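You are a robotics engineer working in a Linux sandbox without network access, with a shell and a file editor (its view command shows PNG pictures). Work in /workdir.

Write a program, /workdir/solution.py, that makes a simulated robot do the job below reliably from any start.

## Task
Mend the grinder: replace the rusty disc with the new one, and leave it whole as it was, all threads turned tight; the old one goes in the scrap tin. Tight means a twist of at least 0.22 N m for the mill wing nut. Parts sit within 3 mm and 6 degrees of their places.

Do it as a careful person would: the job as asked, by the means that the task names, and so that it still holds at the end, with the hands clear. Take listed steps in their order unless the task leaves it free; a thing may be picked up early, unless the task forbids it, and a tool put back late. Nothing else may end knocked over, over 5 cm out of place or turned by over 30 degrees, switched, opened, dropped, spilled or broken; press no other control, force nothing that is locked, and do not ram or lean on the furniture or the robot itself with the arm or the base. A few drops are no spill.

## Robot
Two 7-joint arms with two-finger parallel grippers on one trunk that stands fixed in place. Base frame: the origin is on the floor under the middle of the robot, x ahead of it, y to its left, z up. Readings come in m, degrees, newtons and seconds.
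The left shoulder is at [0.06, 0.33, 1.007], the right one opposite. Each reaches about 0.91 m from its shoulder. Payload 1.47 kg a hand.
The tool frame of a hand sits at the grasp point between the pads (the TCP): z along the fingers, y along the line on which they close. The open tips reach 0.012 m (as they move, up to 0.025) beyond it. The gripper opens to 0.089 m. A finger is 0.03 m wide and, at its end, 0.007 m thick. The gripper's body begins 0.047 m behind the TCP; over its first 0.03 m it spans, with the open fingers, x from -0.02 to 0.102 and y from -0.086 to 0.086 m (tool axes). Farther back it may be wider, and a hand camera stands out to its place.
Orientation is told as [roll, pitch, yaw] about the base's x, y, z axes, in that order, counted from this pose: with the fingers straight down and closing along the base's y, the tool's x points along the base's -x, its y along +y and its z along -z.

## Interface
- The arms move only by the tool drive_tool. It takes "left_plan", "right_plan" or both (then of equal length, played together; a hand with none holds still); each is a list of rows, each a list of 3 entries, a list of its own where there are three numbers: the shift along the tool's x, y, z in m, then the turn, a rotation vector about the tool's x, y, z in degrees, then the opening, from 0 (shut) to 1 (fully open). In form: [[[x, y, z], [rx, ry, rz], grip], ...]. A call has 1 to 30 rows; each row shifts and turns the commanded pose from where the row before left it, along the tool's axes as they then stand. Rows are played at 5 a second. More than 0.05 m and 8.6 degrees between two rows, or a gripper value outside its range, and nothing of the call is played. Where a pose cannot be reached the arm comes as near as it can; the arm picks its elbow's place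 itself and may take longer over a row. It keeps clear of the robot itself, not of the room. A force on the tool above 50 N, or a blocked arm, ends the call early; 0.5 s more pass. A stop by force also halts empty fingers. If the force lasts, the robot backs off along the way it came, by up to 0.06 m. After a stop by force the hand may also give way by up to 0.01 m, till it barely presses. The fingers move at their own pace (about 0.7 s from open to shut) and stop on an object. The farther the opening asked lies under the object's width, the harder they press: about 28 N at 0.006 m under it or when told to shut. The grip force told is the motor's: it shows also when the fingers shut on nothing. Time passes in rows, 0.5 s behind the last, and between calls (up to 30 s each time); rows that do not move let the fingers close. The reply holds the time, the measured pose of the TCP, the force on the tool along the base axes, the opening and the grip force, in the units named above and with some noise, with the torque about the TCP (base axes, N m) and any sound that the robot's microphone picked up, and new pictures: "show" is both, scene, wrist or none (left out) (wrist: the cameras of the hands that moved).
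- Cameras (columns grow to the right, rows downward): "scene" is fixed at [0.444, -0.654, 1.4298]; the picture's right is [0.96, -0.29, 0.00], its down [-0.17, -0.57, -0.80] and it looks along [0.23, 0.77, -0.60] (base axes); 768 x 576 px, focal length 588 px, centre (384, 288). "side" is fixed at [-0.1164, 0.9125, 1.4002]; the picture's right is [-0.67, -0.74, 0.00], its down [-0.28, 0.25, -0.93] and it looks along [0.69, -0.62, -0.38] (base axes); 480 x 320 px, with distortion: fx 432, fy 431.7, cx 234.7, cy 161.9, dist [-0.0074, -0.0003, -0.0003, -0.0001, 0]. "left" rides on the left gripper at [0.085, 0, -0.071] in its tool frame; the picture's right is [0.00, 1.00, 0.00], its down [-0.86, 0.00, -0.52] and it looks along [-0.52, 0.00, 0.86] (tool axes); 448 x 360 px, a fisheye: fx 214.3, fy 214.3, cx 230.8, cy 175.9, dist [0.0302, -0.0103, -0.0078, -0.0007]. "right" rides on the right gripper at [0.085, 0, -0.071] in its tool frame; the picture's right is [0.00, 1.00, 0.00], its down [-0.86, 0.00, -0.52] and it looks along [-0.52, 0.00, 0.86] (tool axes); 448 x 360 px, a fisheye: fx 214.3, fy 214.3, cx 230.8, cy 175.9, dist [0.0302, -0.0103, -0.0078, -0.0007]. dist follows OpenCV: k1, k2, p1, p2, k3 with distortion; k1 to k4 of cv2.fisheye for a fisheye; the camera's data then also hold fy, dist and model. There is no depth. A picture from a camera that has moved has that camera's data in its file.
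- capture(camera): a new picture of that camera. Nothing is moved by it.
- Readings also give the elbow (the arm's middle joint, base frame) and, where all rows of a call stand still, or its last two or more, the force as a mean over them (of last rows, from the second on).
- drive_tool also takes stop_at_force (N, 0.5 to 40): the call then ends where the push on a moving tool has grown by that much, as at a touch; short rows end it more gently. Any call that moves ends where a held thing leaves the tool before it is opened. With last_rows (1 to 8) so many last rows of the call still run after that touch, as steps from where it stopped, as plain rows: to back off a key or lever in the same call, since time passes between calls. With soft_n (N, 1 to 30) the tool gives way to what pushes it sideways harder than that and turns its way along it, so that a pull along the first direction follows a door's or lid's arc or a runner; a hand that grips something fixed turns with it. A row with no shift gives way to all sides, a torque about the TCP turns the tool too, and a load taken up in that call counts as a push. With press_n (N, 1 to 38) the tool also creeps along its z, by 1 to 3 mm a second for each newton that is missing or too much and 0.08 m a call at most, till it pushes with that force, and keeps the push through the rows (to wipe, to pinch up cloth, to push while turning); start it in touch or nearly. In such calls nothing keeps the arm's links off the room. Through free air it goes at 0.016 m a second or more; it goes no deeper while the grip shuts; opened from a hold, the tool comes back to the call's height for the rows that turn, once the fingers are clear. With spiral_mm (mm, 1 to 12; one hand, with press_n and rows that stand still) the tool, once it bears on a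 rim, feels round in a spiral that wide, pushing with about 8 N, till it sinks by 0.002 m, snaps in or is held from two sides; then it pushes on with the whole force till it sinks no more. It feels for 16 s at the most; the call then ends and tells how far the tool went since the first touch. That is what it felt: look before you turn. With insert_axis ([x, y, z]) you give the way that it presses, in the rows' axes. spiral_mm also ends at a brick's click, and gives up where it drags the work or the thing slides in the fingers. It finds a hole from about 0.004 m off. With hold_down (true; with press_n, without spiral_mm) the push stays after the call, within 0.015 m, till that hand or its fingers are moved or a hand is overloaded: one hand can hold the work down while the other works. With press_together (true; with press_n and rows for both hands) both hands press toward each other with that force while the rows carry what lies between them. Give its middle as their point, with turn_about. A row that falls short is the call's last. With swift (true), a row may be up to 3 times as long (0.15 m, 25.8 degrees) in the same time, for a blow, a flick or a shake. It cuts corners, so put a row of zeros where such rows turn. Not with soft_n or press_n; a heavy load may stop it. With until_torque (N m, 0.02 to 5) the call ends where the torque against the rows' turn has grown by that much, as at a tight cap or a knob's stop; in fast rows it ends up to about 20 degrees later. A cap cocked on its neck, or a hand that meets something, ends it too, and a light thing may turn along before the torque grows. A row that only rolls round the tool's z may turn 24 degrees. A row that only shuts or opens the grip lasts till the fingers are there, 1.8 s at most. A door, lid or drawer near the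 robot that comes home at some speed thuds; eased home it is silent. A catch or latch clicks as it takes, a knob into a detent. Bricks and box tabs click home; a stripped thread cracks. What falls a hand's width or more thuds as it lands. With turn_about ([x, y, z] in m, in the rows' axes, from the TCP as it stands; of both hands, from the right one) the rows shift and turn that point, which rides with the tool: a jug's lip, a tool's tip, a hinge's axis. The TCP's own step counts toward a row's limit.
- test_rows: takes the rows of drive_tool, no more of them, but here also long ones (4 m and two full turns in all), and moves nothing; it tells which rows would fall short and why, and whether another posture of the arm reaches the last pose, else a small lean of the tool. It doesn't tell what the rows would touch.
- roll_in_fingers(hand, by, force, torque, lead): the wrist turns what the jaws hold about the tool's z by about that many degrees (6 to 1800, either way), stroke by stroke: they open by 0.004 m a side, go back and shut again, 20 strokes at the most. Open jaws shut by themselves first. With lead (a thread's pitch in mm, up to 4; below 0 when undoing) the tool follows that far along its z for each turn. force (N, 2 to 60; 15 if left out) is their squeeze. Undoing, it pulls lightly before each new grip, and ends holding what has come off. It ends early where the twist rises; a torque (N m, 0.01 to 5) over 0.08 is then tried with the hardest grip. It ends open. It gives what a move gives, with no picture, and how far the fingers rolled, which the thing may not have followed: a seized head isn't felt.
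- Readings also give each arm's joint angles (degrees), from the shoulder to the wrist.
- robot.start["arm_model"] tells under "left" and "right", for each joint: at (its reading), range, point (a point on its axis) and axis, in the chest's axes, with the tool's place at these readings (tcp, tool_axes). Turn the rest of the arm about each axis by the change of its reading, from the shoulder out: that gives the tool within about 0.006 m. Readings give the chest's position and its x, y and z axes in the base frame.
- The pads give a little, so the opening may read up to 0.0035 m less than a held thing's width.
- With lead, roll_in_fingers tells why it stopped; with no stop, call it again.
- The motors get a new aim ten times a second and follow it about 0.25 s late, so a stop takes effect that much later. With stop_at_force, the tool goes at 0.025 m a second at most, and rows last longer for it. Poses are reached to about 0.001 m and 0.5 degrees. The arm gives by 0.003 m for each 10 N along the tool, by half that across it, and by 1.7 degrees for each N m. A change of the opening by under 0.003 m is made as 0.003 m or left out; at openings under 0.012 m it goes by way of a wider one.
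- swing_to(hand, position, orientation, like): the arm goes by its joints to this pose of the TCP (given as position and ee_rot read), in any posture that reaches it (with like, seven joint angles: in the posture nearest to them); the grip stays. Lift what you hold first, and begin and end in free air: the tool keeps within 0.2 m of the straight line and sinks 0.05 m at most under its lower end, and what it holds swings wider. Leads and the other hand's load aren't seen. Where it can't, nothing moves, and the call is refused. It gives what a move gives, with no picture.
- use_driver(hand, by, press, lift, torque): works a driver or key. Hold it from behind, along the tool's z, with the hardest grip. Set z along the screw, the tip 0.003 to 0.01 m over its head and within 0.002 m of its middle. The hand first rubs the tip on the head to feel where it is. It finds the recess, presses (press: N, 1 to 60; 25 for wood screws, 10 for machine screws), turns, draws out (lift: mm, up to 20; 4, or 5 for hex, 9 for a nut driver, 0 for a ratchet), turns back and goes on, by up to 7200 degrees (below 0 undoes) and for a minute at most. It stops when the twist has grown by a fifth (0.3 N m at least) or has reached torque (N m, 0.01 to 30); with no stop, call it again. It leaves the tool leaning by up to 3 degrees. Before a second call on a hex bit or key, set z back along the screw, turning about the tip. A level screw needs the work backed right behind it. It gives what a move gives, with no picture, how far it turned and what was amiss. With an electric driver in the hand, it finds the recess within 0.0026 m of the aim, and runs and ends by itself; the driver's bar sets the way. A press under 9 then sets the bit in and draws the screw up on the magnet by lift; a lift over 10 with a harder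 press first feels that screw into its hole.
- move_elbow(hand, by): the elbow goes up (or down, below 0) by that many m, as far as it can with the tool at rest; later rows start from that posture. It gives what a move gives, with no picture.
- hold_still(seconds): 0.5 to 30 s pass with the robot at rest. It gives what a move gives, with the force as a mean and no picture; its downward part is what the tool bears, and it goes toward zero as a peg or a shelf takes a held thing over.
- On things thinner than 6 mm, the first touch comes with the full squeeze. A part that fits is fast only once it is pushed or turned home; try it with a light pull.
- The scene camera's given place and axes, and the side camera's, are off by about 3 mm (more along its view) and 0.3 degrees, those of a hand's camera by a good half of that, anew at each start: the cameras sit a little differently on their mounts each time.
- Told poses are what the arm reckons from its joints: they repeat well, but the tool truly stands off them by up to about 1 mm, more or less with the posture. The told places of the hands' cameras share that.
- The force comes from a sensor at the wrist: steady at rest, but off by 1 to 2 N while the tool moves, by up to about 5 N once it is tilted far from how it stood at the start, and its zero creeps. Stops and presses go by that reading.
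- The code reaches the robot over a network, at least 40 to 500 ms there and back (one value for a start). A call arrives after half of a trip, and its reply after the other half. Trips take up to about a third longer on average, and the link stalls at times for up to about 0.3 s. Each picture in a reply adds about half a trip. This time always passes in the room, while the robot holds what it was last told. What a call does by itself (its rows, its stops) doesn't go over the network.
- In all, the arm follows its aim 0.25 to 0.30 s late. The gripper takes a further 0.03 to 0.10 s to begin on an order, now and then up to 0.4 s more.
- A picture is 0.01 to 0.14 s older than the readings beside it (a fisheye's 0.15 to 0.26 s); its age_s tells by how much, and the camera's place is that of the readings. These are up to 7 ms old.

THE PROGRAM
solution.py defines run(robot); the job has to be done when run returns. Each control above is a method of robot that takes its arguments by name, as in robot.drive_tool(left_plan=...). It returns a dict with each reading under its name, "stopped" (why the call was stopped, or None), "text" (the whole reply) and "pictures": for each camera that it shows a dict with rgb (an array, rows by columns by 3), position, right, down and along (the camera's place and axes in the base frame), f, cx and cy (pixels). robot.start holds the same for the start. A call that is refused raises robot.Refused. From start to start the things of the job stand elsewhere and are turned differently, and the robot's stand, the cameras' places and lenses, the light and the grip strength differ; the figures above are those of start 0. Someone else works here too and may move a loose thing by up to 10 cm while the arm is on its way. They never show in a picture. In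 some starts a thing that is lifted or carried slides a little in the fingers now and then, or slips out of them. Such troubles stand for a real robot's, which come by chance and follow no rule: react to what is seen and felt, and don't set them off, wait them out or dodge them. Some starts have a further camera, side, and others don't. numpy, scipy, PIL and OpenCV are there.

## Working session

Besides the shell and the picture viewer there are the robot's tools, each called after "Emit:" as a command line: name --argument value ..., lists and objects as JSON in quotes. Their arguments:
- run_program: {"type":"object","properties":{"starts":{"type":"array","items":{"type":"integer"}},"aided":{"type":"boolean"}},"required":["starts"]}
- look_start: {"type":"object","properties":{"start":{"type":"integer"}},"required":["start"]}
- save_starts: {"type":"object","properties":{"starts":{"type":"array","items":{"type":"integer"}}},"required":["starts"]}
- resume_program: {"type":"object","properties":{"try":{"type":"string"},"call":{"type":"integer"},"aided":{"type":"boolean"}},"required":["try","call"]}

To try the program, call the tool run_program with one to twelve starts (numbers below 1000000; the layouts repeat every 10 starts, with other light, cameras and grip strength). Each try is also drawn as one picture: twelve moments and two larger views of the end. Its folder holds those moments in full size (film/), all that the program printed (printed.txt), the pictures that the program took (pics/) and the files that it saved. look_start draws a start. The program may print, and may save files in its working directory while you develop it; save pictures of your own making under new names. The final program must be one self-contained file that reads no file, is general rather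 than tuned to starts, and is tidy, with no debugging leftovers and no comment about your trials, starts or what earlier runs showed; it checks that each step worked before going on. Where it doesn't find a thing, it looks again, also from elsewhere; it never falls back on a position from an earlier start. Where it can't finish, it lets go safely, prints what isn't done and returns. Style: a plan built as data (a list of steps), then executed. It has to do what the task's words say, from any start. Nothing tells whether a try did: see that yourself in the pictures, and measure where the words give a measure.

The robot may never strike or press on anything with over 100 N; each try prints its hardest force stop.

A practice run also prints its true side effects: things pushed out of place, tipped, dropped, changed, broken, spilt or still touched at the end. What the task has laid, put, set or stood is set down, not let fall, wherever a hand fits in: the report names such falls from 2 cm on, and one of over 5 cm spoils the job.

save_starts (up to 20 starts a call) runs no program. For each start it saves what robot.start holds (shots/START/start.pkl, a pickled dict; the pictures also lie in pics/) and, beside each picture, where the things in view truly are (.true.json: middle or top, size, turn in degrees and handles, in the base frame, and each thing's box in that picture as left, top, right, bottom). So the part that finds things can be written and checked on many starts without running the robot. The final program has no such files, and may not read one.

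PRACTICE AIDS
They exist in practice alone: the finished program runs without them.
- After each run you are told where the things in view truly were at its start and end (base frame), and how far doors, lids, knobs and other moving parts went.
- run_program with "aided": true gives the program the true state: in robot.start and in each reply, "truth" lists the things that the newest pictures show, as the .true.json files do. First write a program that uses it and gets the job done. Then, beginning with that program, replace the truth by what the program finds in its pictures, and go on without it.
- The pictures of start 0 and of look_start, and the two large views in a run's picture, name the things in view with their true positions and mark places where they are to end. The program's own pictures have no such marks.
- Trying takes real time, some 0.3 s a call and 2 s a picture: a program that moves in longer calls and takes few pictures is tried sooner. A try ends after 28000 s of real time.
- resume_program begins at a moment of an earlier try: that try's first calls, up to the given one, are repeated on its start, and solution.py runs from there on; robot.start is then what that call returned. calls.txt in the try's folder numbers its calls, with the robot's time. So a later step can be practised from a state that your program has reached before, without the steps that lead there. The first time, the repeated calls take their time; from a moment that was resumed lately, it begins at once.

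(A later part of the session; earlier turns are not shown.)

```bash
cd /workdir/dev; cat src/e.py
```

```text
# ---------------------------------------------------------------- the job

@dataclass(eq=False)
class Part:
    name: str
    shape: Shape
    material: str
    seat: Pose       # its place in the grinder
    entry: float     # how far above its seat it first meets the shaft or the studs
    symmetry: float  # the turn after which it looks the same
    grip_yaw: float  # the tool's yaw, counted from the part's
    grip_z: float    # the TCP's height over the part's base
    width: float     # between the pads
    mounted: bool = True
    pose: Pose = None  # where it was last seen lying loose


def make_parts():
    def seat(z, x=0):
        return Pose((x * MM, 0, z * MM))

    parts = [
        Part("first wing nut", NUT, "steel", seat(126, -STUD_X), 0.016, 180, 0, 0.027, 0.0168),
        Part("second wing nut", NUT, "steel", seat(126, STUD_X), 0.016, 180, 0, 0.027, 0.0168),
        Part("yoke", YOKE, "red", seat(118), 0.024, 180, 0, 0.026, 0.024),
        Part("thrust cup", CUP, "brass", seat(100), 0.006, 30, 0, 0.027, 0.026),
        Part("rusty disc", DISC, "rust", seat(79), 0.027, 60, 30, 0.037, 0.028),
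        Part("new disc", DISC, "steel", seat(79), 0.027, 60, 30, 0.037, 0.028, mounted=False),
    ]
    return {part.name: part for part in parts}


LOOKOUTS = [stance((0.56, y, 1.03), 170, (25, 0)) for y in (0.16, 0.38, -0.02)]
GOOD_FIT = 0.5       # share of edge points met, from which a thing counts as seen
SAFE_HEIGHT = 0.195  # of the TCP over the board: a held part clears the grinder
LOW_HEIGHT = 0.085   # the same, for everything else on the board
OPEN = 0.05          # the jaws pass every part, and the wings of a nut
MAX_LEAN = 15
PITCH = 1.25 * MM
THREAD = 8 * MM      # how far a nut runs from its first thread to its seat
TIGHT = 0.36         # N m, with a margin over the 0.22 asked for
TIN_SIZE, TIN_FLOOR, TIN_RIM = (0.15, 0.13), 0.004, 0.022
TIN = Shape().solid(*box(-75, 75, -65, 65, 0, 22)).solid(*box(-35, 35, -25, 25, 0, 4))


class Job:
    def __init__(self, robot):
        self.left, self.right = Arm(robot, "left"), Arm(robot, "right")
        self.parts = make_parts()
        self.grinder = self.first_place = self.board = self.tin = None

    # ------------------------------------------------------------ what is where

    @property
    def level(self):
        return self.grinder.p[2]

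    def place_of(self, part):
        return self.grinder * part.seat if part.mounted else part.pose

    def assembly(self):
        return [(BODY, Pose())] + [(p.shape, p.seat) for p in self.parts.values() if p.mounted]

    def solids(self, but=None, view=None):
        """Everything known as [(shape, pose)], apart from one thing; a held part only for a view of it."""
        loads = [arm.load for arm in (self.left, self.right)]
        solids = [] if but is BODY else [(BODY, self.grinder)]
        solids += [(p.shape, self.place_of(p)) for p in self.parts.values()
                   if p is not but and p not in loads and self.place_of(p)]
        if view:
            solids += [(arm.load.shape, view.tool * arm.held) for arm in (self.left, self.right)
                       if arm.load and arm.load is not but]
        return solids

    def obstacles(self, but):
        """Points on everything but this part."""
        solids = self.solids(but) + [(TIN, self.tin)] * (self.tin is not None)
        return np.vstack([pose.put(shape.points) for shape, pose in solids])

    def on_board(self, p):
        """How far inside the board's edge a point is."""
        return cv2.pointPolygonTest(self.board, (float(p[0]), float(p[1])), True)

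    # ------------------------------------------------------------ seeing

    def spot_grinder(self, view):
        """Find the whole grinder by its red yoke; how large it looks tells how far it is."""
        eye = view.camera.p
        for patch, length, _ in view.patches("red", eye[2] - 0.25, bridge=25)[:3]:
            tops = [eye + (patch.p - eye) * shown / length for shown in np.arange(0.11, 0.172, 0.004)]
            poses = [Pose(top - 0.124 * UP, yaw=patch.yaw + angle) for top in tops for angle in (-2, 2, 178, 182)]
            pose = view.match(BODY, poses, grid(0.016, 0.0025))
            pose, share = fit([view], self.assembly(), pose, ANY_HEIGHT, reaches=(5, 4, 3, 2, 2))
            if share > GOOD_FIT:
                self.grinder = pose
                return True
        return False

    def sight_grinder(self, view, radius=0.006):
        others = self.solids(BODY, view)
        pose = view.match(BODY, turned(self.grinder, np.arange(-radius, radius * 1.01, 0.006) * 500),
                          grid(radius, max(0.0015, radius / 40)), others)
        pose, share = fit_one(view, BODY, pose, LEVEL, [(s, pose * at) for s, at in self.assembly()[1:]] + others)
        if share > GOOD_FIT:
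            self.grinder = pose
        return share > GOOD_FIT

    def sight_mounted(self, view, part):
        """How high the part stands over its seat; None if it doesn't show there. Notes how a nut's wings stand."""
        others, seat = self.solids(part, view), self.grinder * part.seat
        poses = turned(seat, range(0, 180, 6)) if part.shape is NUT else [seat]
        pose = view.match(part.shape, poses, np.outer(np.arange(-MM, part.entry + 2 * MM, MM), UP), others)
        pose, share = fit_one(view, part.shape, pose, (0.3, 0.3, 3, 0, 0, 0 if part.shape is CUP else 5), others)
        if share < GOOD_FIT:
            return None
        if part.shape is NUT:
            part.seat = Pose(part.seat.p, yaw=pose.yaw - self.grinder.yaw)
        return pose.p[2] - seat.p[2]

    def sight_loose(self, view, part):
        """Look for a part that stands loose, first where it was, then wherever its tint shows."""
        others = self.solids(part, view)
        size = np.ptp(part.shape.points, axis=0)
        thin, bridge = {DISC: (6, 3), YOKE: (3, 25), CUP: (3, 3), NUT: (2, 5)}[part.shape]
        seeds = [patch for patch, length, _ in view.patches(part.material, self.level + size[2] / 2, others, thin, bridge)
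                 if 0.35 < length / size[0] < 1.6 and self.on_board(patch.p) > -0.1][:6]
        if part.pose:
            seeds = [part.pose] + sorted(seeds, key=lambda seed: norm(seed.p - part.pose.p))
        for seed in seeds:
            angles = {CUP: [0], YOKE: range(-6, 7, 3)}.get(part.shape, np.arange(0, part.symmetry, 6))
            pose = view.match(part.shape, turned(Pose((*seed.p[:2], self.level), yaw=seed.yaw), angles),
                              grid(0.012, 0.0015), others)
            pose, share = fit_one(view, part.shape, pose, LEVEL, others)
            if share > GOOD_FIT:
                part.pose = pose
                return True
        return False

    def sight_tin(self, view):
        for patch, length, width in view.patches("blue", self.level + TIN_RIM, bridge=15)[:2]:
            if np.allclose((length, width), TIN_SIZE, atol=0.022):
                self.tin = Pose((*patch.p[:2], self.level), yaw=patch.yaw)
                return True
        return False

    def sight_held(self, arm, view):
        """Measure how the part lies in the jaws."""
        part = arm.load
        play = (3, 0.2, 0.3, 0.3, 0 if part.shape is CUP else 1, {CUP: 0, NUT: 8}.get(part.shape, 0.3))
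        pose, share = fit_one(view, part.shape, view.tool * arm.held, play, axes=view.tool.R)
        if share > GOOD_FIT:
            arm.held = view.tool.inverse() * pose
        return share > GOOD_FIT

    def search(self, arm, name, sight, last_place=None):
        """Look from one place after another till sight(view) finds the thing."""
        spots = [s * (1, arm.side, 1, arm.side, 1, 1) for s in LOOKOUTS]
        if last_place:
            over = np.r_[last_place.p[:2], self.level + SAFE_HEIGHT]
            spots = [arm.drawn_in(stance(over, arm.easy_yaw(over) + d)) for d in (0, 100, -100)] + spots
        for spot in spots:
            self.travel(arm, spot)
            if sight(arm.look()):
                return
        raise Setback(f"the {name} is nowhere to be seen")

    # ------------------------------------------------------------ moving about

    def rest(self, arm):
        home = stance((0.38, 0.38 * arm.side, 1.06), np.clip(arm.aim[3], *(150 * np.array([-1, 1]) + 180 * arm.side)))
        if norm(arm.aim[:3] - home[:3]) > 0.02:
            self.travel(arm, home)

    def travel(self, arm, goal):
        """Go up, across and down, no higher than what stands on the way calls for."""
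        other = self.right if arm is self.left else self.left
        if goal[0] > 0.45:
            self.rest(other)
        start = arm.aim
        if self.grinder is None or (norm(goal[:2] - start[:2]) < 0.01 and norm(goal[3:] - start[3:]) < 10):
            return arm.go(goal)
        near = norm(along(start[:2], goal[:2], 0.01) - self.grinder.p[:2]).min() < 0.23
        z = self.level + (SAFE_HEIGHT if near else LOW_HEIGHT)
        arm.go(*(arm.drawn_in(raised(s, z - s[2])) if s[2] < z else s for s in (start, goal)), goal)

    def clearance(self, s, points):
        """The room round the open hand in this stance; it also keeps from whatever stands past the board's ends."""
        tool = pose_of(s)
        beyond = tool.put(HAND.points)[:, 1] - np.clip(tool.put(HAND.points)[:, 1], *self.board_ends)
        return min(HAND.gap(tool.inverse().put(points)), 0.07 - np.abs(beyond).max())

    @property
    def board_ends(self):
        return self.board[:, 0, 1].min(), self.board[:, 0, 1].max()

    def grasp_for(self, arm, part):
        """The best stance to take a part in: with room, little lean and an easy wrist."""
        pose, points = self.place_of(part), self.obstacles(part)
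        p, easy = pose.p + part.grip_z * UP, arm.easy_yaw(pose.p)
        yaws = easy + wrap(pose.yaw + part.grip_yaw + np.arange(0, 360, part.symmetry) - easy)
        options = []
        for yaw in yaws[np.abs(yaws - easy) < 135]:
            forward = turn([0, 0, yaw])[:2, 0]
            s = arm.leaned(stance(p, yaw), forward * np.sign(forward @ arm.outward(p)))
            room = 0.02 if part.mounted else min(self.clearance(s, points), 0.02)
            options.append((norm(s[4:]) - room / MM + abs(yaw - easy) / 60, s))
        return min(options, key=lambda option: option[0])[1]

    def free_spot(self, arm, part, wish):
        """A pose on bare board for the held part, as near to the wish as there is room, and the tool's yaw there."""
        seats = [(self.grinder * p.seat).put(p.shape.points) for p in self.parts.values()]
        points = np.vstack([self.obstacles(part), *seats])
        nearest = cKDTree(points[:, :2])
        places = [p for p in self.grinder.p + grid(0.6, 0.01)
                  if self.on_board(p) > 0.025 and arm.spare_reach(stance(p + LOW_HEIGHT * UP, 0)) > 0]
        for gap, edge in ((0.015 if part.shape is DISC else 0.028, 0.008), (0.012, -0.01)):
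            for p in sorted(places, key=lambda p: norm(p[:2] - wish[:2])):
                for yaw in arm.easy_yaw(p) + np.array([0, 30, -30, 60, -60, 90, -90]):
                    pose = Pose(p, yaw=yaw - part.grip_yaw)
                    outline = pose.put(part.shape.points)[:, :2]
                    if (nearest.query(outline)[0].min() > gap and min(map(self.on_board, outline)) > edge
                            and self.clearance(stance(p + part.grip_z * UP, yaw), points) > 0.012):
                        return pose, yaw
        raise Setback(f"there is no free place for the {part.name}")

    def carrying_to(self, arm, pose, near_yaw):
        """The stance that brings the held part to this pose, or to one that looks the same."""
        options = [stance_of(alike * arm.held.inverse(), near_yaw)
                   for alike in turned(pose, np.arange(0, 360, arm.load.symmetry))]
        return min(options, key=lambda s: abs(s[3] - near_yaw))

    # ------------------------------------------------------------ taking and leaving parts

    def reach_for(self, arm, part):
        """Look at the part from close by, then put the open jaws round it."""
        arm.opening = OPEN
        for _ in range(5):
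            planned = self.grasp_for(arm, part)
            self.travel(arm, arm.drawn_in(raised(planned, 0.032)))
            view = arm.look()
            if part.mounted:
                if not self.sight_grinder(view):
                    self.search(arm, "grinder", lambda view: self.sight_grinder(view, 0.11), self.grinder)
                    continue
                height = self.sight_mounted(view, part)
                if height is None:
                    raise Setback(f"the {part.name} doesn't show on the grinder")
            elif not self.sight_loose(view, part):
                self.search(arm, part.name, lambda view: self.sight_loose(view, part), part.pose)
                continue
            grasp = self.grasp_for(arm, part)
            if norm(grasp[:2] - planned[:2]) < 0.008 and norm(grasp[3:] - planned[3:]) < 25:
                break
        else:
            raise Setback(f"the {part.name} doesn't keep its place")
        grasp = raised(grasp, height if part.mounted and height > 1.5 * MM else 0)
        arm.settle(raised(grasp, 0.025))
        if arm.feel(grasp, 4) and arm.now[2] > grasp[2] + 1.5 * MM:
            raise Setback(f"the fingers met something beside the {part.name}")
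        return grasp

    def take_hold(self, arm, part):
        if arm.opening:
            arm.jaws(0)
        if abs(arm.width - part.width) > 0.003:
            raise Setback(f"the fingers missed the {part.name}")
        pose = self.place_of(part)
        yaw = arm.now[3] - part.grip_yaw
        held = arm.tool.inverse() * Pose(pose.p, yaw=yaw)
        arm.load, arm.held = part, Pose(held.p * (1, 0, 1), held.R)

    def lift(self, arm, height):
        if arm.feel(raised(arm.aim, height), 10):
            raise Setback(f"the {arm.load.name} doesn't come free")
        arm.load.mounted = False

    def pick(self, arm, part):
        if arm.load is not part:
            self.reach_for(arm, part)
            self.take_hold(arm, part)
            self.lift(arm, 0.005 + (part.entry if part.mounted else 0))

    def let_go(self, arm):
        """Open the jaws and draw the hand back over the part."""
        if arm.load:
            arm.load.pose, arm.load = arm.tool * arm.held, None
        arm.jaws(OPEN)
        arm.go(arm.drawn_in(raised(arm.aim, 0.032)))

    def set_down(self, arm, wish):
        part = arm.load
        pose, yaw = self.free_spot(arm, part, wish)
        self.travel(arm, raised(self.carrying_to(arm, pose, yaw), 0.025))
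        self.sight_held(arm, arm.look())
        goal = self.carrying_to(arm, pose, yaw)
        arm.go(raised(goal, 0.012))
        if not arm.feel(raised(goal, -0.008), 2.5) or arm.now[2] > goal[2] + 0.006:
            raise Setback(f"the {part.name} didn't meet the board")
        self.let_go(arm)
        if not self.sight_loose(arm.look(), part):
            raise Setback(f"the {part.name} doesn't stand where it was put")

    def bring_to(self, arm, part):
        """If the part lies too far for this arm, have the other one put it nearer."""
        other = self.right if arm is self.left else self.left
        if arm.load is not part and (other.load is part or norm(self.grasp_for(arm, part)[4:]) > MAX_LEAN):
            self.pick(other, part)
            self.set_down(other, arm.shoulder)

    def insert(self, part, depth):
        """Put a part on its shaft or studs, till it rests this high over its seat."""
        arm = self.left
        self.bring_to(arm, part)
        self.pick(arm, part)
        near_yaw = {YOKE: 180, NUT: 180}.get(part.shape, self.grinder.yaw % 360 - 90)

        def over_seat(height):
            return self.carrying_to(arm, (self.grinder * Pose(part.seat.p)).moved(height * UP), near_yaw)

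        def is_home():
            return (arm.tool * arm.held).p[2] < self.level + part.seat.p[2] + depth + 2.5 * MM

        for _ in range(2):
            self.travel(arm, over_seat(part.entry + 0.012))
            view = arm.look()
            if not self.sight_held(arm, view):
                raise Setback(f"the {part.name} lies askew in the fingers")
            if not self.sight_grinder(view):
                self.search(arm, "grinder", lambda view: self.sight_grinder(view, 0.11), self.grinder)
                continue
            arm.settle(over_seat(part.entry + 0.003))
            arm.feel(over_seat(depth - 0.004), 3.5)
            if not is_home():
                arm.play([arm.aim] * 3, press_n=6, spiral_mm=3)
            if is_home():
                self.let_go(arm)
                part.mounted = True
                return
            arm.feel(raised(arm.aim, part.entry), 10)
        raise Setback(f"the {part.name} doesn't go on")

    def confirm_seated(self, part):
        view = self.left.look()
        height = self.sight_mounted(view, part) if self.sight_grinder(view) else None
        if height is None or abs(height) > 2 * MM:
            raise Setback(f"the {part.name} doesn't sit in its place")

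    def slide_grinder(self, shift):
        """Take the whole grinder by its yoke and slide it over the board."""
        arm, yoke = self.left, self.parts["yoke"]
        grasp = self.reach_for(arm, yoke)
        arm.jaws(0)
        way = np.r_[shift + 0.002 * unit(shift), 0, 0, 0, 0]
        arm.feel(grasp + way, 25)
        self.grinder = self.grinder.moved(np.r_[arm.now[:2] - grasp[:2], 0])
        self.let_go(arm)
        if not self.sight_grinder(arm.look()):
            raise Setback("the grinder doesn't show after sliding")

    def stroke(self, axis, yaw, angle, pace=22.5, **options):
        """Grip a wing nut afresh at this yaw and turn it, following its thread. axis is the TCP's place, kept true."""
        arm = self.left
        start = stance(axis, yaw)
        if abs(arm.aim[3] - yaw) > 5:
            arm.jaws(OPEN)
            arm.go(start)
        if arm.opening:
            arm.jaws(0)
        if abs(arm.width - 0.0168) > 0.004:
            raise Setback("the fingers lost the wing nut")
        stopped = arm.play(arm.line(raised(start, PITCH * angle / 360, angle), angle=pace), **options)
        axis += np.r_[0.1 * MM * np.clip(arm.force[:2], -5, 5), PITCH * (arm.now[3] - yaw) / 360]
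        return stopped

    # ------------------------------------------------------------ the steps

    def survey(self):
        def sight(view):
            if self.spot_grinder(view):
                self.board = board_outline(view, self.grinder, self.solids())
            if self.board is not None:
                self.sight_loose(view, self.parts["new disc"])
                self.sight_tin(view)
            return self.board is not None

        disc = self.parts["new disc"]
        self.search(self.left, "grinder", sight)
        if not disc.pose:
            self.search(self.left, disc.name, lambda view: self.sight_loose(view, disc))
        if not self.tin:
            self.search(self.right, "scrap tin", self.sight_tin)

    def measure(self):
        """Three views from all round tell how the camera sits on the hand; a touch on the knob tells the height."""
        arm, views = self.left, []
        over = self.grinder.p + (SAFE_HEIGHT - 0.005) * UP
        for yaw in arm.easy_yaw(over) + np.array([-100, 0, 100]):
            self.travel(arm, arm.drawn_in(stance(over + 0.01 * UP, yaw)))
            views.append(arm.look())
        if not self.sight_grinder(views[1], 0.012):
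            self.search(arm, "grinder", self.spot_grinder)
            raise Setback("the grinder isn't where it was seen")
        self.grinder, share = fit(views, self.assembly(), self.grinder, ANY_HEIGHT, reaches=(8, 6, 4, 3, 2, 2),
                                  mount_play=MOUNT_PLAY)
        if share < GOOD_FIT:
            raise Setback("the views of the grinder don't agree")
        touch = arm.leaned(stance(self.grinder.p + (KNOB_TOP * MM + tip_length(0)) * UP, arm.aim[3]))
        arm.opening = 0
        arm.go(raised(touch, 0.02), raised(touch, 0.012))
        if not arm.feel(raised(touch, -0.009), 2, step=0.0015):
            raise Setback("the fingers didn't meet the grinder's knob")
        error = arm.now[2] - touch[2]
        arm.mount[2] -= error / MM
        self.grinder = self.first_place = self.grinder.moved(error * UP)
        arm.go(raised(touch, 0.015))

    def draw_near(self):
        """Slide the grinder toward the arm as far as it takes to work on both nuts from straight above."""
        for _ in range(3):
            studs = self.grinder.put([(x * MM, 0, SAFE_HEIGHT + 0.005) for x in (-STUD_X, STUD_X)])
            spare, far = min((self.left.spare_reach(stance(p, 0)), tuple(p)) for p in studs)
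            if spare > 0:
                return
            self.slide_grinder((spare - 0.005) * self.left.outward(np.array(far)))
        raise Setback("the grinder stays out of reach")

    def unscrew(self, name):
        arm, nut = self.left, self.parts[name]
        if nut.mounted:
            grasp = self.reach_for(arm, nut)
            axis, yaw = grasp[:3].copy(), grasp[3]
            for _ in range(24):
                low, high = arm.yaw_range
                yaw -= 180 * (yaw - 180 > low)
                self.stroke(axis, yaw, min(180, high - yaw))
                yaw, risen = arm.now[3], axis[2] - self.level - nut.seat.p[2] - nut.grip_z
                if risen > 0.8 * THREAD:
                    if not arm.feel(raised(arm.aim, 0.004), 2, step=0.001):
                        break
            else:
                raise Setback(f"the {name} doesn't come off its thread")
            self.take_hold(arm, nut)
            arm.held = Pose((0, 0, nut.grip_z), arm.held.R)
            self.lift(arm, 0.009)
        self.take_off(name)

    def take_off(self, name):
        arm, part = self.left, self.parts[name]
        self.pick(arm, part)
        self.set_down(arm, self.grinder.p + (-0.05, 0.15, 0))

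    def take_off_old_disc(self):
        arm, disc = self.left, self.parts["rusty disc"]
        self.pick(arm, disc)
        if self.arm_for_tin() is arm:
            self.scrap()
        else:
            self.set_down(arm, self.right.shoulder)

    def put_on(self, name):
        part = self.parts[name]
        self.insert(part, 0)
        self.confirm_seated(part)

    def screw_on(self, name):
        arm, nut = self.left, self.parts[name]
        if not nut.mounted:
            self.insert(nut, THREAD)
        grasp = self.reach_for(arm, nut)
        axis, yaw, snug = grasp[:3].copy(), grasp[3], False
        for _ in range(45):
            low, high = arm.yaw_range
            if not snug or yaw - low < 60:
                yaw += 180 * (yaw + 180 < high)
            axis[2] = max(axis[2], self.level + nut.seat.p[2] + nut.grip_z)
            if snug:
                held = max(arm.twist, 0) if abs(yaw - arm.aim[3]) < 5 else 0
                self.stroke(axis, yaw, -min(90, yaw - low), pace=3, until_torque=max(TIGHT + 0.06 - held, 0.1))
                arm.play([arm.aim] * 3)
                if arm.twist > TIGHT:
                    break
                snug = arm.twist > 0.08
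            else:
                snug = self.stroke(axis, yaw, -min(180, yaw - low), until_torque=0.12)
            yaw = arm.now[3]
        else:
            raise Setback(f"the {name} doesn't come tight")
        self.let_go(arm)
        self.confirm_seated(nut)

    def put_back(self):
        for _ in range(3):
            shift = (self.first_place.p - self.grinder.p)[:2]
            if norm(shift) < 0.015:
                return
            self.slide_grinder(shift)
        raise Setback("the grinder doesn't go back to its place")

    def over_tin(self, arm):
        p = self.tin.p + (TIN_FLOOR + self.parts["rusty disc"].grip_z) * UP
        return arm.leaned(stance(p - np.r_[0.005 * arm.outward(p), 0], arm.easy_yaw(p)))

    def arm_for_tin(self):
        left, right = (norm(self.over_tin(arm)[4:]) for arm in (self.left, self.right))
        return self.left if left <= max(10, right) else self.right

    def in_tin(self, part):
        return np.all(np.abs(self.tin.inverse().put(part.pose.p)[:2]) < np.array(TIN_SIZE) / 2 - 0.04)

    def scrap(self):
        disc = self.parts["rusty disc"]
        if not (self.left.load or self.right.load) and self.in_tin(disc):
            return
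        arm = self.arm_for_tin()
        self.bring_to(arm, disc)
        self.pick(arm, disc)
        for _ in range(4):
            planned = self.over_tin(arm)
            self.travel(arm, arm.drawn_in(raised(planned, 0.06)))
            view = arm.look()
            if not self.sight_tin(view):
                self.search(arm, "scrap tin", self.sight_tin, self.tin)
            elif norm(self.over_tin(arm)[:2] - planned[:2]) < 0.015:
                break
        else:
            raise Setback("the scrap tin doesn't keep its place")
        self.sight_held(arm, view)
        goal = self.over_tin(arm)
        goal[:2] += self.tin.p[:2] - 0.005 * arm.outward(goal) - (pose_of(goal) * arm.held).p[:2]
        goal[2] += self.level + TIN_FLOOR - (pose_of(goal) * arm.held).put(DISC.points)[:, 2].min()
        arm.go(arm.drawn_in(raised(goal, 0.03)))
        if not arm.feel(raised(goal, -0.008), 2.5) or arm.now[2] > goal[2] + 0.008:
            raise Setback("the rusty disc didn't meet the tin's floor")
        self.let_go(arm)
        view = arm.look()
        self.sight_tin(view)
        if not self.sight_loose(view, disc) or not self.in_tin(disc):
            raise Setback("the rusty disc doesn't lie in the tin")

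    def stand_clear(self):
        for arm in (self.left, self.right):
            self.rest(arm)

    def recover(self):
        """After a setback: empty jaws open and draw back; a part that is held stays held."""
        for arm in (self.left, self.right):
            if self.grinder and arm.aim[0] > 0.45 and (not arm.load or arm.load.mounted):
                self.let_go(arm)


HAND = hand_shape(OPEN, with_camera=True)

PLAN = [
    ("find the grinder, the new disc and the scrap tin", Job.survey),
    ("measure the grinder", Job.measure),
    ("bring the grinder within reach", Job.draw_near),
    ("take off the first wing nut", Job.unscrew, "first wing nut"),
    ("take off the second wing nut", Job.unscrew, "second wing nut"),
    ("take off the yoke", Job.take_off, "yoke"),
    ("take off the thrust cup", Job.take_off, "thrust cup"),
    ("take off the rusty disc", Job.take_off_old_disc),
    ("put on the new disc", Job.put_on, "new disc"),
    ("put on the thrust cup", Job.put_on, "thrust cup"),
    ("put on the yoke", Job.put_on, "yoke"),
    ("screw the first wing nut tight", Job.screw_on, "first wing nut"),
    ("screw the second wing nut tight", Job.screw_on, "second wing nut"),
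    ("put the rusty disc in the scrap tin", Job.scrap),
    ("slide the grinder back to its place", Job.put_back),
    ("take the hands clear", Job.stand_clear),
]
ATTEMPTS = 4


def run(robot):
    job = Job(robot)
    for index, (words, step, *arguments) in enumerate(PLAN):
        for _ in range(ATTEMPTS):
            try:
                step(job, *arguments)
                break
            except (Setback, robot.Refused) as setback:
                print(f"{words}: {setback}")
                job.recover()
        else:
            print("Not done: " + "; ".join(entry[0] for entry in PLAN[index:]))
            return
    print("The grinder is mended and the rusty disc lies in the scrap tin.")
```

```bash
cd /workdir/dev; cat hooks.py; cat cam.py; ls /workdir/runs | tail -30
```

```text
# ---- dev hooks
import pickle as _pk, sys as _sys, time as _tm, traceback as _tb
np.set_printoptions(suppress=True, linewidth=250, precision=2)
_LOG = open('log.txt', 'w'); _V = []; _S = dict(n=0, t=0, job=None, truth=None)
def _log(*a): print(*a, file=_LOG, flush=True)
def _f(v, k=1, d=1): return '[' + ' '.join(f'{x*k:.{d}f}' for x in np.ravel(v)) + ']'
def _P(p): return 'None' if p is None else f'{_f(p.p,1000)} y{p.yaw:.1f} t{p.tilt:.1f}'
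def _who(k=2):
    f = _sys._getframe(k); o = []
    while f and len(o) < 3:
        if not f.f_code.co_name.startswith(('_', '<')): o.append(f.f_code.co_name)
        f = f.f_back
    return '<'.join(o)
class _Robot:
    def __init__(s, r): s.r = r; s.start = r.start; s.Refused = r.Refused
    def __getattr__(s, n):
        def _call(**k):
            _S['n'] += 1; r = getattr(s.r, n)(**k)
            if r.get('truth'): _S['truth'] = r['truth']
            if 't' in r: _S['t'] = r['t']
            if n == 'drive_tool':
                a = _S['job'].left if 'left_plan' in k else _S['job'].right; h = a.hand; aim = a.aim.copy(); a.read(r); e = a.now - aim
                snd = [l[:100] for l in r['text'].split('\n') if any(w in l for w in ('sound', 'heard', 'spiral', 'short'))]
                _log(f"{_S['n']} {r['t']:.0f}s {h[0]} {_who()} n{len(k[h+'_plan'])} {_f(a.now[:3],1000)} y{a.now[3]:.0f} e{_f(e[:3],1000)}{_f(e[3:])} F{_f(a.force)} T{a.twist:.2f} w{a.width*1000:.1f}", (r['stopped'] or '')[:150], *snd)
            return r
        return _call
_look = Arm.look
def _look2(s):
    v = _look(s); j = _S['job']; v.k = len(_V)
    _V.append(dict(picture={k: x for k, x in v.picture.items()}, told=(v.told.p, v.told.R), tool=(v.tool.p, v.tool.R), width=s.width, mount=s.mount.copy(), who=_who(), n=_S['n'], hand=s.hand, truth=_S['truth'], fits=[],
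                   load=s.load.name if s.load else None, mounted=[p.name for p in j.parts.values() if p.mounted]))
    _log(f"{_S['n']} LOOK {v.k} {_who()}")
    return v
Arm.look = _look2
_fit = fit
def fit(views, shapes, pose, *a, **k):
    p, sh = _fit(views, shapes, pose, *a, **k)
    name = {BODY: 'B', DISC: 'D', CUP: 'C', YOKE: 'Y', NUT: 'N'}.get(shapes[0][0], '?'); tt = ''
    key = dict(B='fixed grinding', D='disc', C='cup', Y='yoke', N='nut').get(name, '##'); h = dict(B=.0745, D=.0105, C=.008, Y=.017, N=.011).get(name, 0)
    c = [t for t in (_S['truth'] or []) if key in t['name'] and 'centre' in t]
    if c:
        q = p.put([0, 0, h]); t = min(c, key=lambda t: norm(q - t['centre'])); tt = f"ERR {_f(q - t['centre'],1000)} y{wrap(p.yaw - t['yaw'], dict(B=360, D=60, C=1e-3).get(name, 180)):.1f} t{t.get('tilt')}"
    _log(f"    fit {_who()} {name} {_P(p)} share {sh:.2f} moved {_f(p.p - pose.p,1000)}", tt)
    for v in views:
        if hasattr(v, 'k'): _V[v.k]['fits'].append((name, len(shapes), p.p, p.R, sh, _who()))
    return p, sh
def _wrapstep(words, f):
    def _step(job, *a):
        _log(f"=== {words} (t={_S['t']:.0f}, call {_S['n']})")
        try: f(job, *a)
        except Exception as e:
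            _log('!!!', type(e).__name__, e); raise
        finally:
            _pk.dump(_V, open('views.pkl', 'wb'))
            _pk.dump(_state(job), open(f"state_{_S['n']}.pkl", 'wb'))
    return _step
def _state(j):
    P = lambda p: None if p is None else (p.p, p.R)
    return dict(grinder=P(j.grinder), first_place=P(j.first_place), tin=P(j.tin), board=j.board, parts={k: (p.mounted, P(p.pose), P(p.seat)) for k, p in j.parts.items()},
                arms={a.hand: (a.mount, a.aim, a.opening, a.load.name if a.load else None, P(a.held), P(a.tool_in_camera)) for a in (j.left, j.right)})
PLAN = [(w, _wrapstep(w, f), *a) for w, f, *a in PLAN]
_init = Job.__init__
def _init2(s, robot): _init(s, robot); _S['job'] = s
Job.__init__ = _init2
_run = run
def run(robot):
    t0 = _tm.time()
    try: _run(_Robot(robot))
    except Exception: _log(_tb.format_exc()); raise
    finally: _log('mount', _S['job'].left.mount, 'real', round(_tm.time() - t0))
import numpy as np,cv2,pickle
def project(pic,P):
    d=np.asarray(P,float)-pic['position']
    x,y,z=d@pic['right'],d@pic['down'],d@pic['along']
    k=pic.get('dist');fy=pic.get('fy',pic['f'])
    if pic.get('model')=='fisheye':
        r=np.hypot(x,y)+1e-12;t=np.arctan2(r,z);t2=t*t
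        s=t*(1+t2*(k[0]+t2*(k[1]+t2*(k[2]+t2*k[3]))))/r
        u,v=x*s,y*s
    else:
        u,v=x/z,y/z
        if k is not None:
            r2=u*u+v*v;s=1+r2*(k[0]+r2*(k[1]+r2*k[4]))
            u,v=u*s+2*k[2]*u*v+k[3]*(r2+2*u*u),v*s+k[2]*(r2+2*v*v)+2*k[3]*u*v
    return np.stack([pic['cx']+pic['f']*u,pic['cy']+fy*v],-1)
def rect(pic,c,z,half,res,yaw=0,halfy=None):
    a=np.arange(-half,half+res/2,res);b=a if halfy is None else np.arange(-halfy,halfy+res/2,res)
    X,Y=np.meshgrid(a,-b);cs,sn=np.cos(np.radians(yaw)),np.sin(np.radians(yaw))
    P=np.stack([c[0]+cs*X-sn*Y,c[1]+sn*X+cs*Y,X*0+z],-1)
    uv=project(pic,P).astype(np.float32)
    return cv2.remap(pic['rgb'],uv[...,0],uv[...,1],cv2.INTER_CUBIC)
def grid(im,res,step=.005):
    im=im.copy();h,w=im.shape[:2];n=step/res
    for i in range(-40,41):
        for j in range(-40,41):
            x,y=int(round(w//2+i*n)),int(round(h//2+j*n))
            if 0<=x<w and 0<=y<h: cv2.circle(im,(x,y),2 if i==j==0 else 1,(0,255,0),-1)
    return im
def tile(a,nc,f='/workdir/dev/m.png'):
    a=list(a)
    while len(a)%nc:a.append(a[0]*0)
    cv2.imwrite(f,np.vstack([np.hstack(a[r:r+nc]) for r in range(0,len(a),nc)])[:,:,::-1])
def gam(im,g=.7): return (255*(im/255.)**g).astype(np.uint8)
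002_start0
003_start0
004_start0
005_start0
006_start0
007_start0
008_start0
009_start20
009_start21
009_start22
009_start23
009_start24
009_start25
009_start26
009_start27
009_start28
009_start29
010_start22
010_start23
011_start30
011_start33
011_start36
011_start39
```

```bash
cd /workdir/runs; ls 011_start33; grep -n "===\|!!!" 011_start33/log.txt | head -60; echo; sed -n 1,45p 011_start33/log.txt | cut -c1-220
```

```text
calls.txt
film
film.png
log.txt
pics
printed.txt
solution.py
state_12.pkl
state_167.pkl
state_183.pkl
state_199.pkl
state_21.pkl
state_212.pkl
state_229.pkl
state_245.pkl
state_255.pkl
state_277.pkl
state_282.pkl
state_3.pkl
state_417.pkl
state_433.pkl
state_449.pkl
state_89.pkl
views.pkl
1:=== find the grinder, the new disc and the scrap tin (t=0, call 0)
7:=== measure the grinder (t=6, call 3)
19:=== bring the grinder within reach (t=22, call 12)
32:=== take off the first wing nut (t=36, call 21)
105:=== take off the second wing nut (t=153, call 89)
188:=== take off the yoke (t=298, call 167)
209:=== take off the thrust cup (t=322, call 183)
230:=== take off the rusty disc (t=344, call 199)
248:=== put on the new disc (t=364, call 212)
271:=== put on the thrust cup (t=396, call 229)
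293:=== put on the yoke (t=417, call 245)
305:!!! Setback the yoke slipped out of the fingers
308:=== put on the yoke (t=434, call 257)
336:=== screw the first wing nut tight (t=460, call 277)
343:!!! Setback the fingers met something beside the first wing nut
346:=== screw the first wing nut tight (t=471, call 284)
485:!!! Setback the first wing nut doesn't come tight
488:=== screw the first wing nut tight (t=676, call 419)
510:!!! Setback the grinder is nowhere to be seen
513:=== screw the first wing nut tight (t=723, call 435)
535:!!! Setback the grinder is nowhere to be seen

=== find the grinder, the new disc and the scrap tin (t=0, call 0)
1 2s r play<go<travel n9 [379.9 -379.9 1060.1] y-30 e[-0.1 0.1 0.1][-0.1 -0.1 -0.1] F[-0.4 -0.1 0.1] T0.00 w88.8 
2 6s l play<go<travel n15 [560.4 160.3 1029.7] y170 e[0.4 0.3 -0.3][0.1 -0.2 -0.0] F[0.4 -0.2 0.0] T0.01 w88.8 
3 LOOK 0 search<survey<run
    fit spot_grinder<sight<search B [739.9 177.2 729.3] y-64.0 t0.0 share 0.79 moved [0.1 0.3 -2.7] ERR [1.9 1.2 -0.2] y0.0 t0
    fit fit_one<sight_loose<sight D [579.0 -23.9 729.3] y164.8 t0.0 share 0.90 moved [-0.2 0.8 0.0] ERR [1.0 2.1 -0.2] y-1.2 t0
=== measure the grinder (t=6, call 3)
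4 11s l play<go<travel n14 [737.3 178.1 929.5] y67 e[0.1 0.3 0.2][0.1 0.1 0.1] F[0.2 -0.2 0.3] T0.00 w88.8 
5 LOOK 1 measure<run<run
6 13s l play<go<travel n9 [737.0 178.2 930.0] y167 e[-0.2 0.4 0.7][-0.0 0.2 0.1] F[0.1 -0.3 -0.2] T0.00 w88.8 
7 LOOK 2 measure<run<run
8 16s l play<go<travel n9 [737.5 177.6 929.5] y267 e[0.3 -0.2 0.2][0.1 -0.0 -0.1] F[0.3 -0.4 0.0] T0.00 w88.8 
9 LOOK 3 measure<run<run
    fit fit_one<sight_grinder<measure B [738.0 177.8 729.3] y-63.7 t0.0 share 0.89 moved [-0.4 0.6 0.0] ERR [0.0 1.8 -0.2] y0.3 t0
    fit measure<run<run B [737.8 175.8 728.7] y-63.9 t0.0 share 0.87 moved [-0.2 -2.0 -0.6] ERR [-0.2 -0.2 -0.8] y0.1 t0
10 18s l play<go<measure n3 [737.6 175.5 917.1] y267 e[-0.2 -0.3 0.2][-0.1 0.1 -0.1] F[0.0 -0.2 0.1] T-0.01 w0.0 
11 21s l play<feel<measure n15 [737.6 175.7 904.8] y267 e[-0.2 -0.1 8.9][-0.1 -0.0 -0.1] F[0.3 -0.3 0.4] T0.00 w0.0 stopped in row 12 (left hand): the force on the tool changed by as much as was asked; the commanded pose
12 22s l play<go<measure n2 [737.7 175.6 919.9] y267 e[-0.1 -0.2 0.0][-0.1 0.1 -0.1] F[0.2 -0.7 -0.4] T0.00 w0.0 
=== bring the grinder within reach (t=22, call 12)
13 25s l play<go<travel n11 [737.5 175.6 904.0] y116 e[-0.3 -0.2 -0.6][0.1 -0.1 0.0] F[0.2 -0.4 0.0] T0.00 w50.0 
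14 LOOK 4 reach_for<slide_grinder<draw_near
    fit fit_one<sight_grinder<reach_for B [737.9 175.9 728.6] y-63.8 t0.0 share 0.96 moved [0.0 0.1 0.0] ERR [-0.1 -0.1 -0.9] y0.2 t0
    fit fit_one<sight_mounted<reach_for Y [737.9 175.9 846.1] y-63.8 t0.0 share 0.91 moved [0.0 0.1 -0.5] ERR [-0.1 -0.1 -1.9] y0.2 t0
15 26s l play<go<settle n2 [737.7 175.8 897.6] y116 e[-0.2 -0.1 -0.0][0.0 -0.1 0.0] F[0.1 -0.6 0.0] T0.00 w50.0 
16 28s l play<feel<reach_for n7 [738.0 176.4 872.3] y116 e[0.1 0.5 -0.3][0.0 -0.1 0.0] F[0.2 -0.2 -0.1] T0.00 w50.0 
17 30s l play<jaws<slide_grinder n1 [737.9 176.4 872.3] y116 e[0.0 0.5 -0.3][0.0 -0.1 0.0] F[-0.7 -0.6 -0.2] T-0.01 w24.0 
18 33s l play<feel<slide_grinder n13 [692.6 189.8 872.5] y116 e[3.7 -0.8 -0.1][0.1 0.4 -0.0] F[10.0 -2.7 -0.2] T0.03 w24.0 
19 35s l play<jaws<let_go n1 [692.4 189.8 872.5] y116 e[3.5 -0.8 -0.1][0.0 0.3 -0.1] F[0.4 -0.7 0.0] T0.00 w49.6 
20 36s l play<go<let_go n2 [688.6 190.6 905.1] y116 e[-0.3 -0.0 0.5][0.0 0.1 -0.0] F[0.0 -0.3 0.2] T0.00 w49.6 
21 LOOK 5 slide_grinder<draw_near<run
    fit fit_one<sight_grinder<slide_grinder B [692.4 189.2 728.6] y-63.8 t0.0 share 0.96 moved [-0.2 -0.6 0.0] ERR [-0.6 0.2 -0.9] y0.2 t0
=== take off the first wing nut (t=36, call 21)
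22 38s l play<go<travel n5 [662.7 249.0 913.1] y116 e[-0.5 0.6 -0.5][-0.0 0.1 -0.0] F[0.1 -0.4 -0.1] T0.00 w49.6 
23 LOOK 6 reach_for<unscrew<run
    fit fit_one<sight_grinder<reach_for B [691.7 188.5 728.6] y-63.7 t0.0 share 0.88 moved [-0.6 -0.7 0.0] ERR [-1.3 -0.5 -0.9] y0.3 t0
    fit fit_one<sight_mounted<reach_for N [662.7 247.7 855.1] y-63.7 t0.0 share 0.98 moved [0.2 0.1 -0.5] ERR [-1.3 -1.3 -0.9] y0.3 t0
24 39s l play<go<settle n2 [662.4 247.3 906.7] y116 e[-0.1 -0.4 0.1][-0.1 0.1 -0.0] F[0.0 -0.4 -0.2] T0.00 w49.6 
25 40s l play<settle<reach_for n2 [663.0 248.6 907.0] y117 e[0.4 0.7 0.5][0.3 -0.3 0.0] F[0.2 -0.2 0.1] T0.00 w49.6 
26 41s l play<settle<reach_for n2 [662.3 247.7 905.7] y116 e[0.2 0.7 -0.4][0.1 -0.1 -0.0] F[0.2 -0.4 -0.1] T0.00 w49.6 
27 42s l play<settle<reach_for n2 [662.4 247.7 906.8] y116 e[0.0 0.7 -0.2][-0.0 -0.0 -0.1] F[0.1 -0.2 0.0] T-0.01 w49.6 
28 44s l play<feel<reach_for n7 [662.3 247.4 881.1] y116 e[-0.2 -0.3 -0.5][-0.1 0.0 0.0] F[0.2 -0.5 -0.3] T0.00 w49.6 
29 46s l play<jaws<stroke n1 [663.2 247.9 881.4] y116 e[0.7 0.2 -0.2][-0.1 0.2 -0.0] F[3.5 0.7 -0.1] T0.05 w16.8 
30 48s l play<stroke<unscrew n8 [662.3 249.6 882.2] y297 e[-0.2 1.9 -0.0][0.4 -0.1 0.3] F[0.2 3.4 0.3] T-0.04 w16.0 
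31 49s l play<jaws<stroke n1 [662.9 247.4 882.3] y296 e[0.4 -0.3 0.1][-0.1 -0.1 0.3] F[0.1 -0.4 -0.2] T0.00 w50.0 
32 52s l play<go<stroke n10 [662.7 247.8 882.4] y117 e[0.2 -0.2 0.2][0.1 -0.0 0.4] F[0.2 -0.3 0.0] T0.00 w50.0 
```

```bash
cd /workdir/runs; grep -n "===\|!!!" 011_start36/log.txt | head -60; echo; grep -n "===\|!!!" 011_start30/log.txt | head -40
```

```text
1:=== find the grinder, the new disc and the scrap tin (t=0, call 0)
7:=== measure the grinder (t=7, call 3)
19:=== bring the grinder within reach (t=22, call 12)
20:=== take off the first wing nut (t=22, call 12)
110:=== take off the second wing nut (t=168, call 97)
200:=== take off the yoke (t=324, call 182)
219:=== take off the thrust cup (t=343, call 196)
240:=== take off the rusty disc (t=365, call 212)
258:=== put on the new disc (t=385, call 225)
283:=== put on the thrust cup (t=410, call 244)
305:=== put on the yoke (t=432, call 260)
330:=== screw the first wing nut tight (t=458, call 279)
465:!!! Setback the first wing nut doesn't come tight
468:=== screw the first wing nut tight (t=655, call 410)
570:!!! Setback the first wing nut doesn't come tight
573:=== screw the first wing nut tight (t=774, call 507)
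595:!!! Setback the grinder is nowhere to be seen
598:=== screw the first wing nut tight (t=821, call 523)
620:!!! Setback the grinder is nowhere to be seen

1:=== find the grinder, the new disc and the scrap tin (t=0, call 0)
7:=== measure the grinder (t=7, call 3)
19:=== bring the grinder within reach (t=23, call 12)
33:=== take off the first wing nut (t=36, call 22)
113:=== take off the second wing nut (t=173, call 97)
186:=== take off the yoke (t=296, call 165)
207:=== take off the thrust cup (t=321, call 181)
220:!!! Setback the thrust cup slipped out of the fingers
223:=== take off the thrust cup (t=338, call 193)
240:!!! Setback the left arm met something on its way
243:=== take off the thrust cup (t=356, call 206)
245:!!! Setback the left arm met something on its way
248:=== take off the thrust cup (t=360, call 209)
250:!!! Setback the left arm fell short of its aim
```

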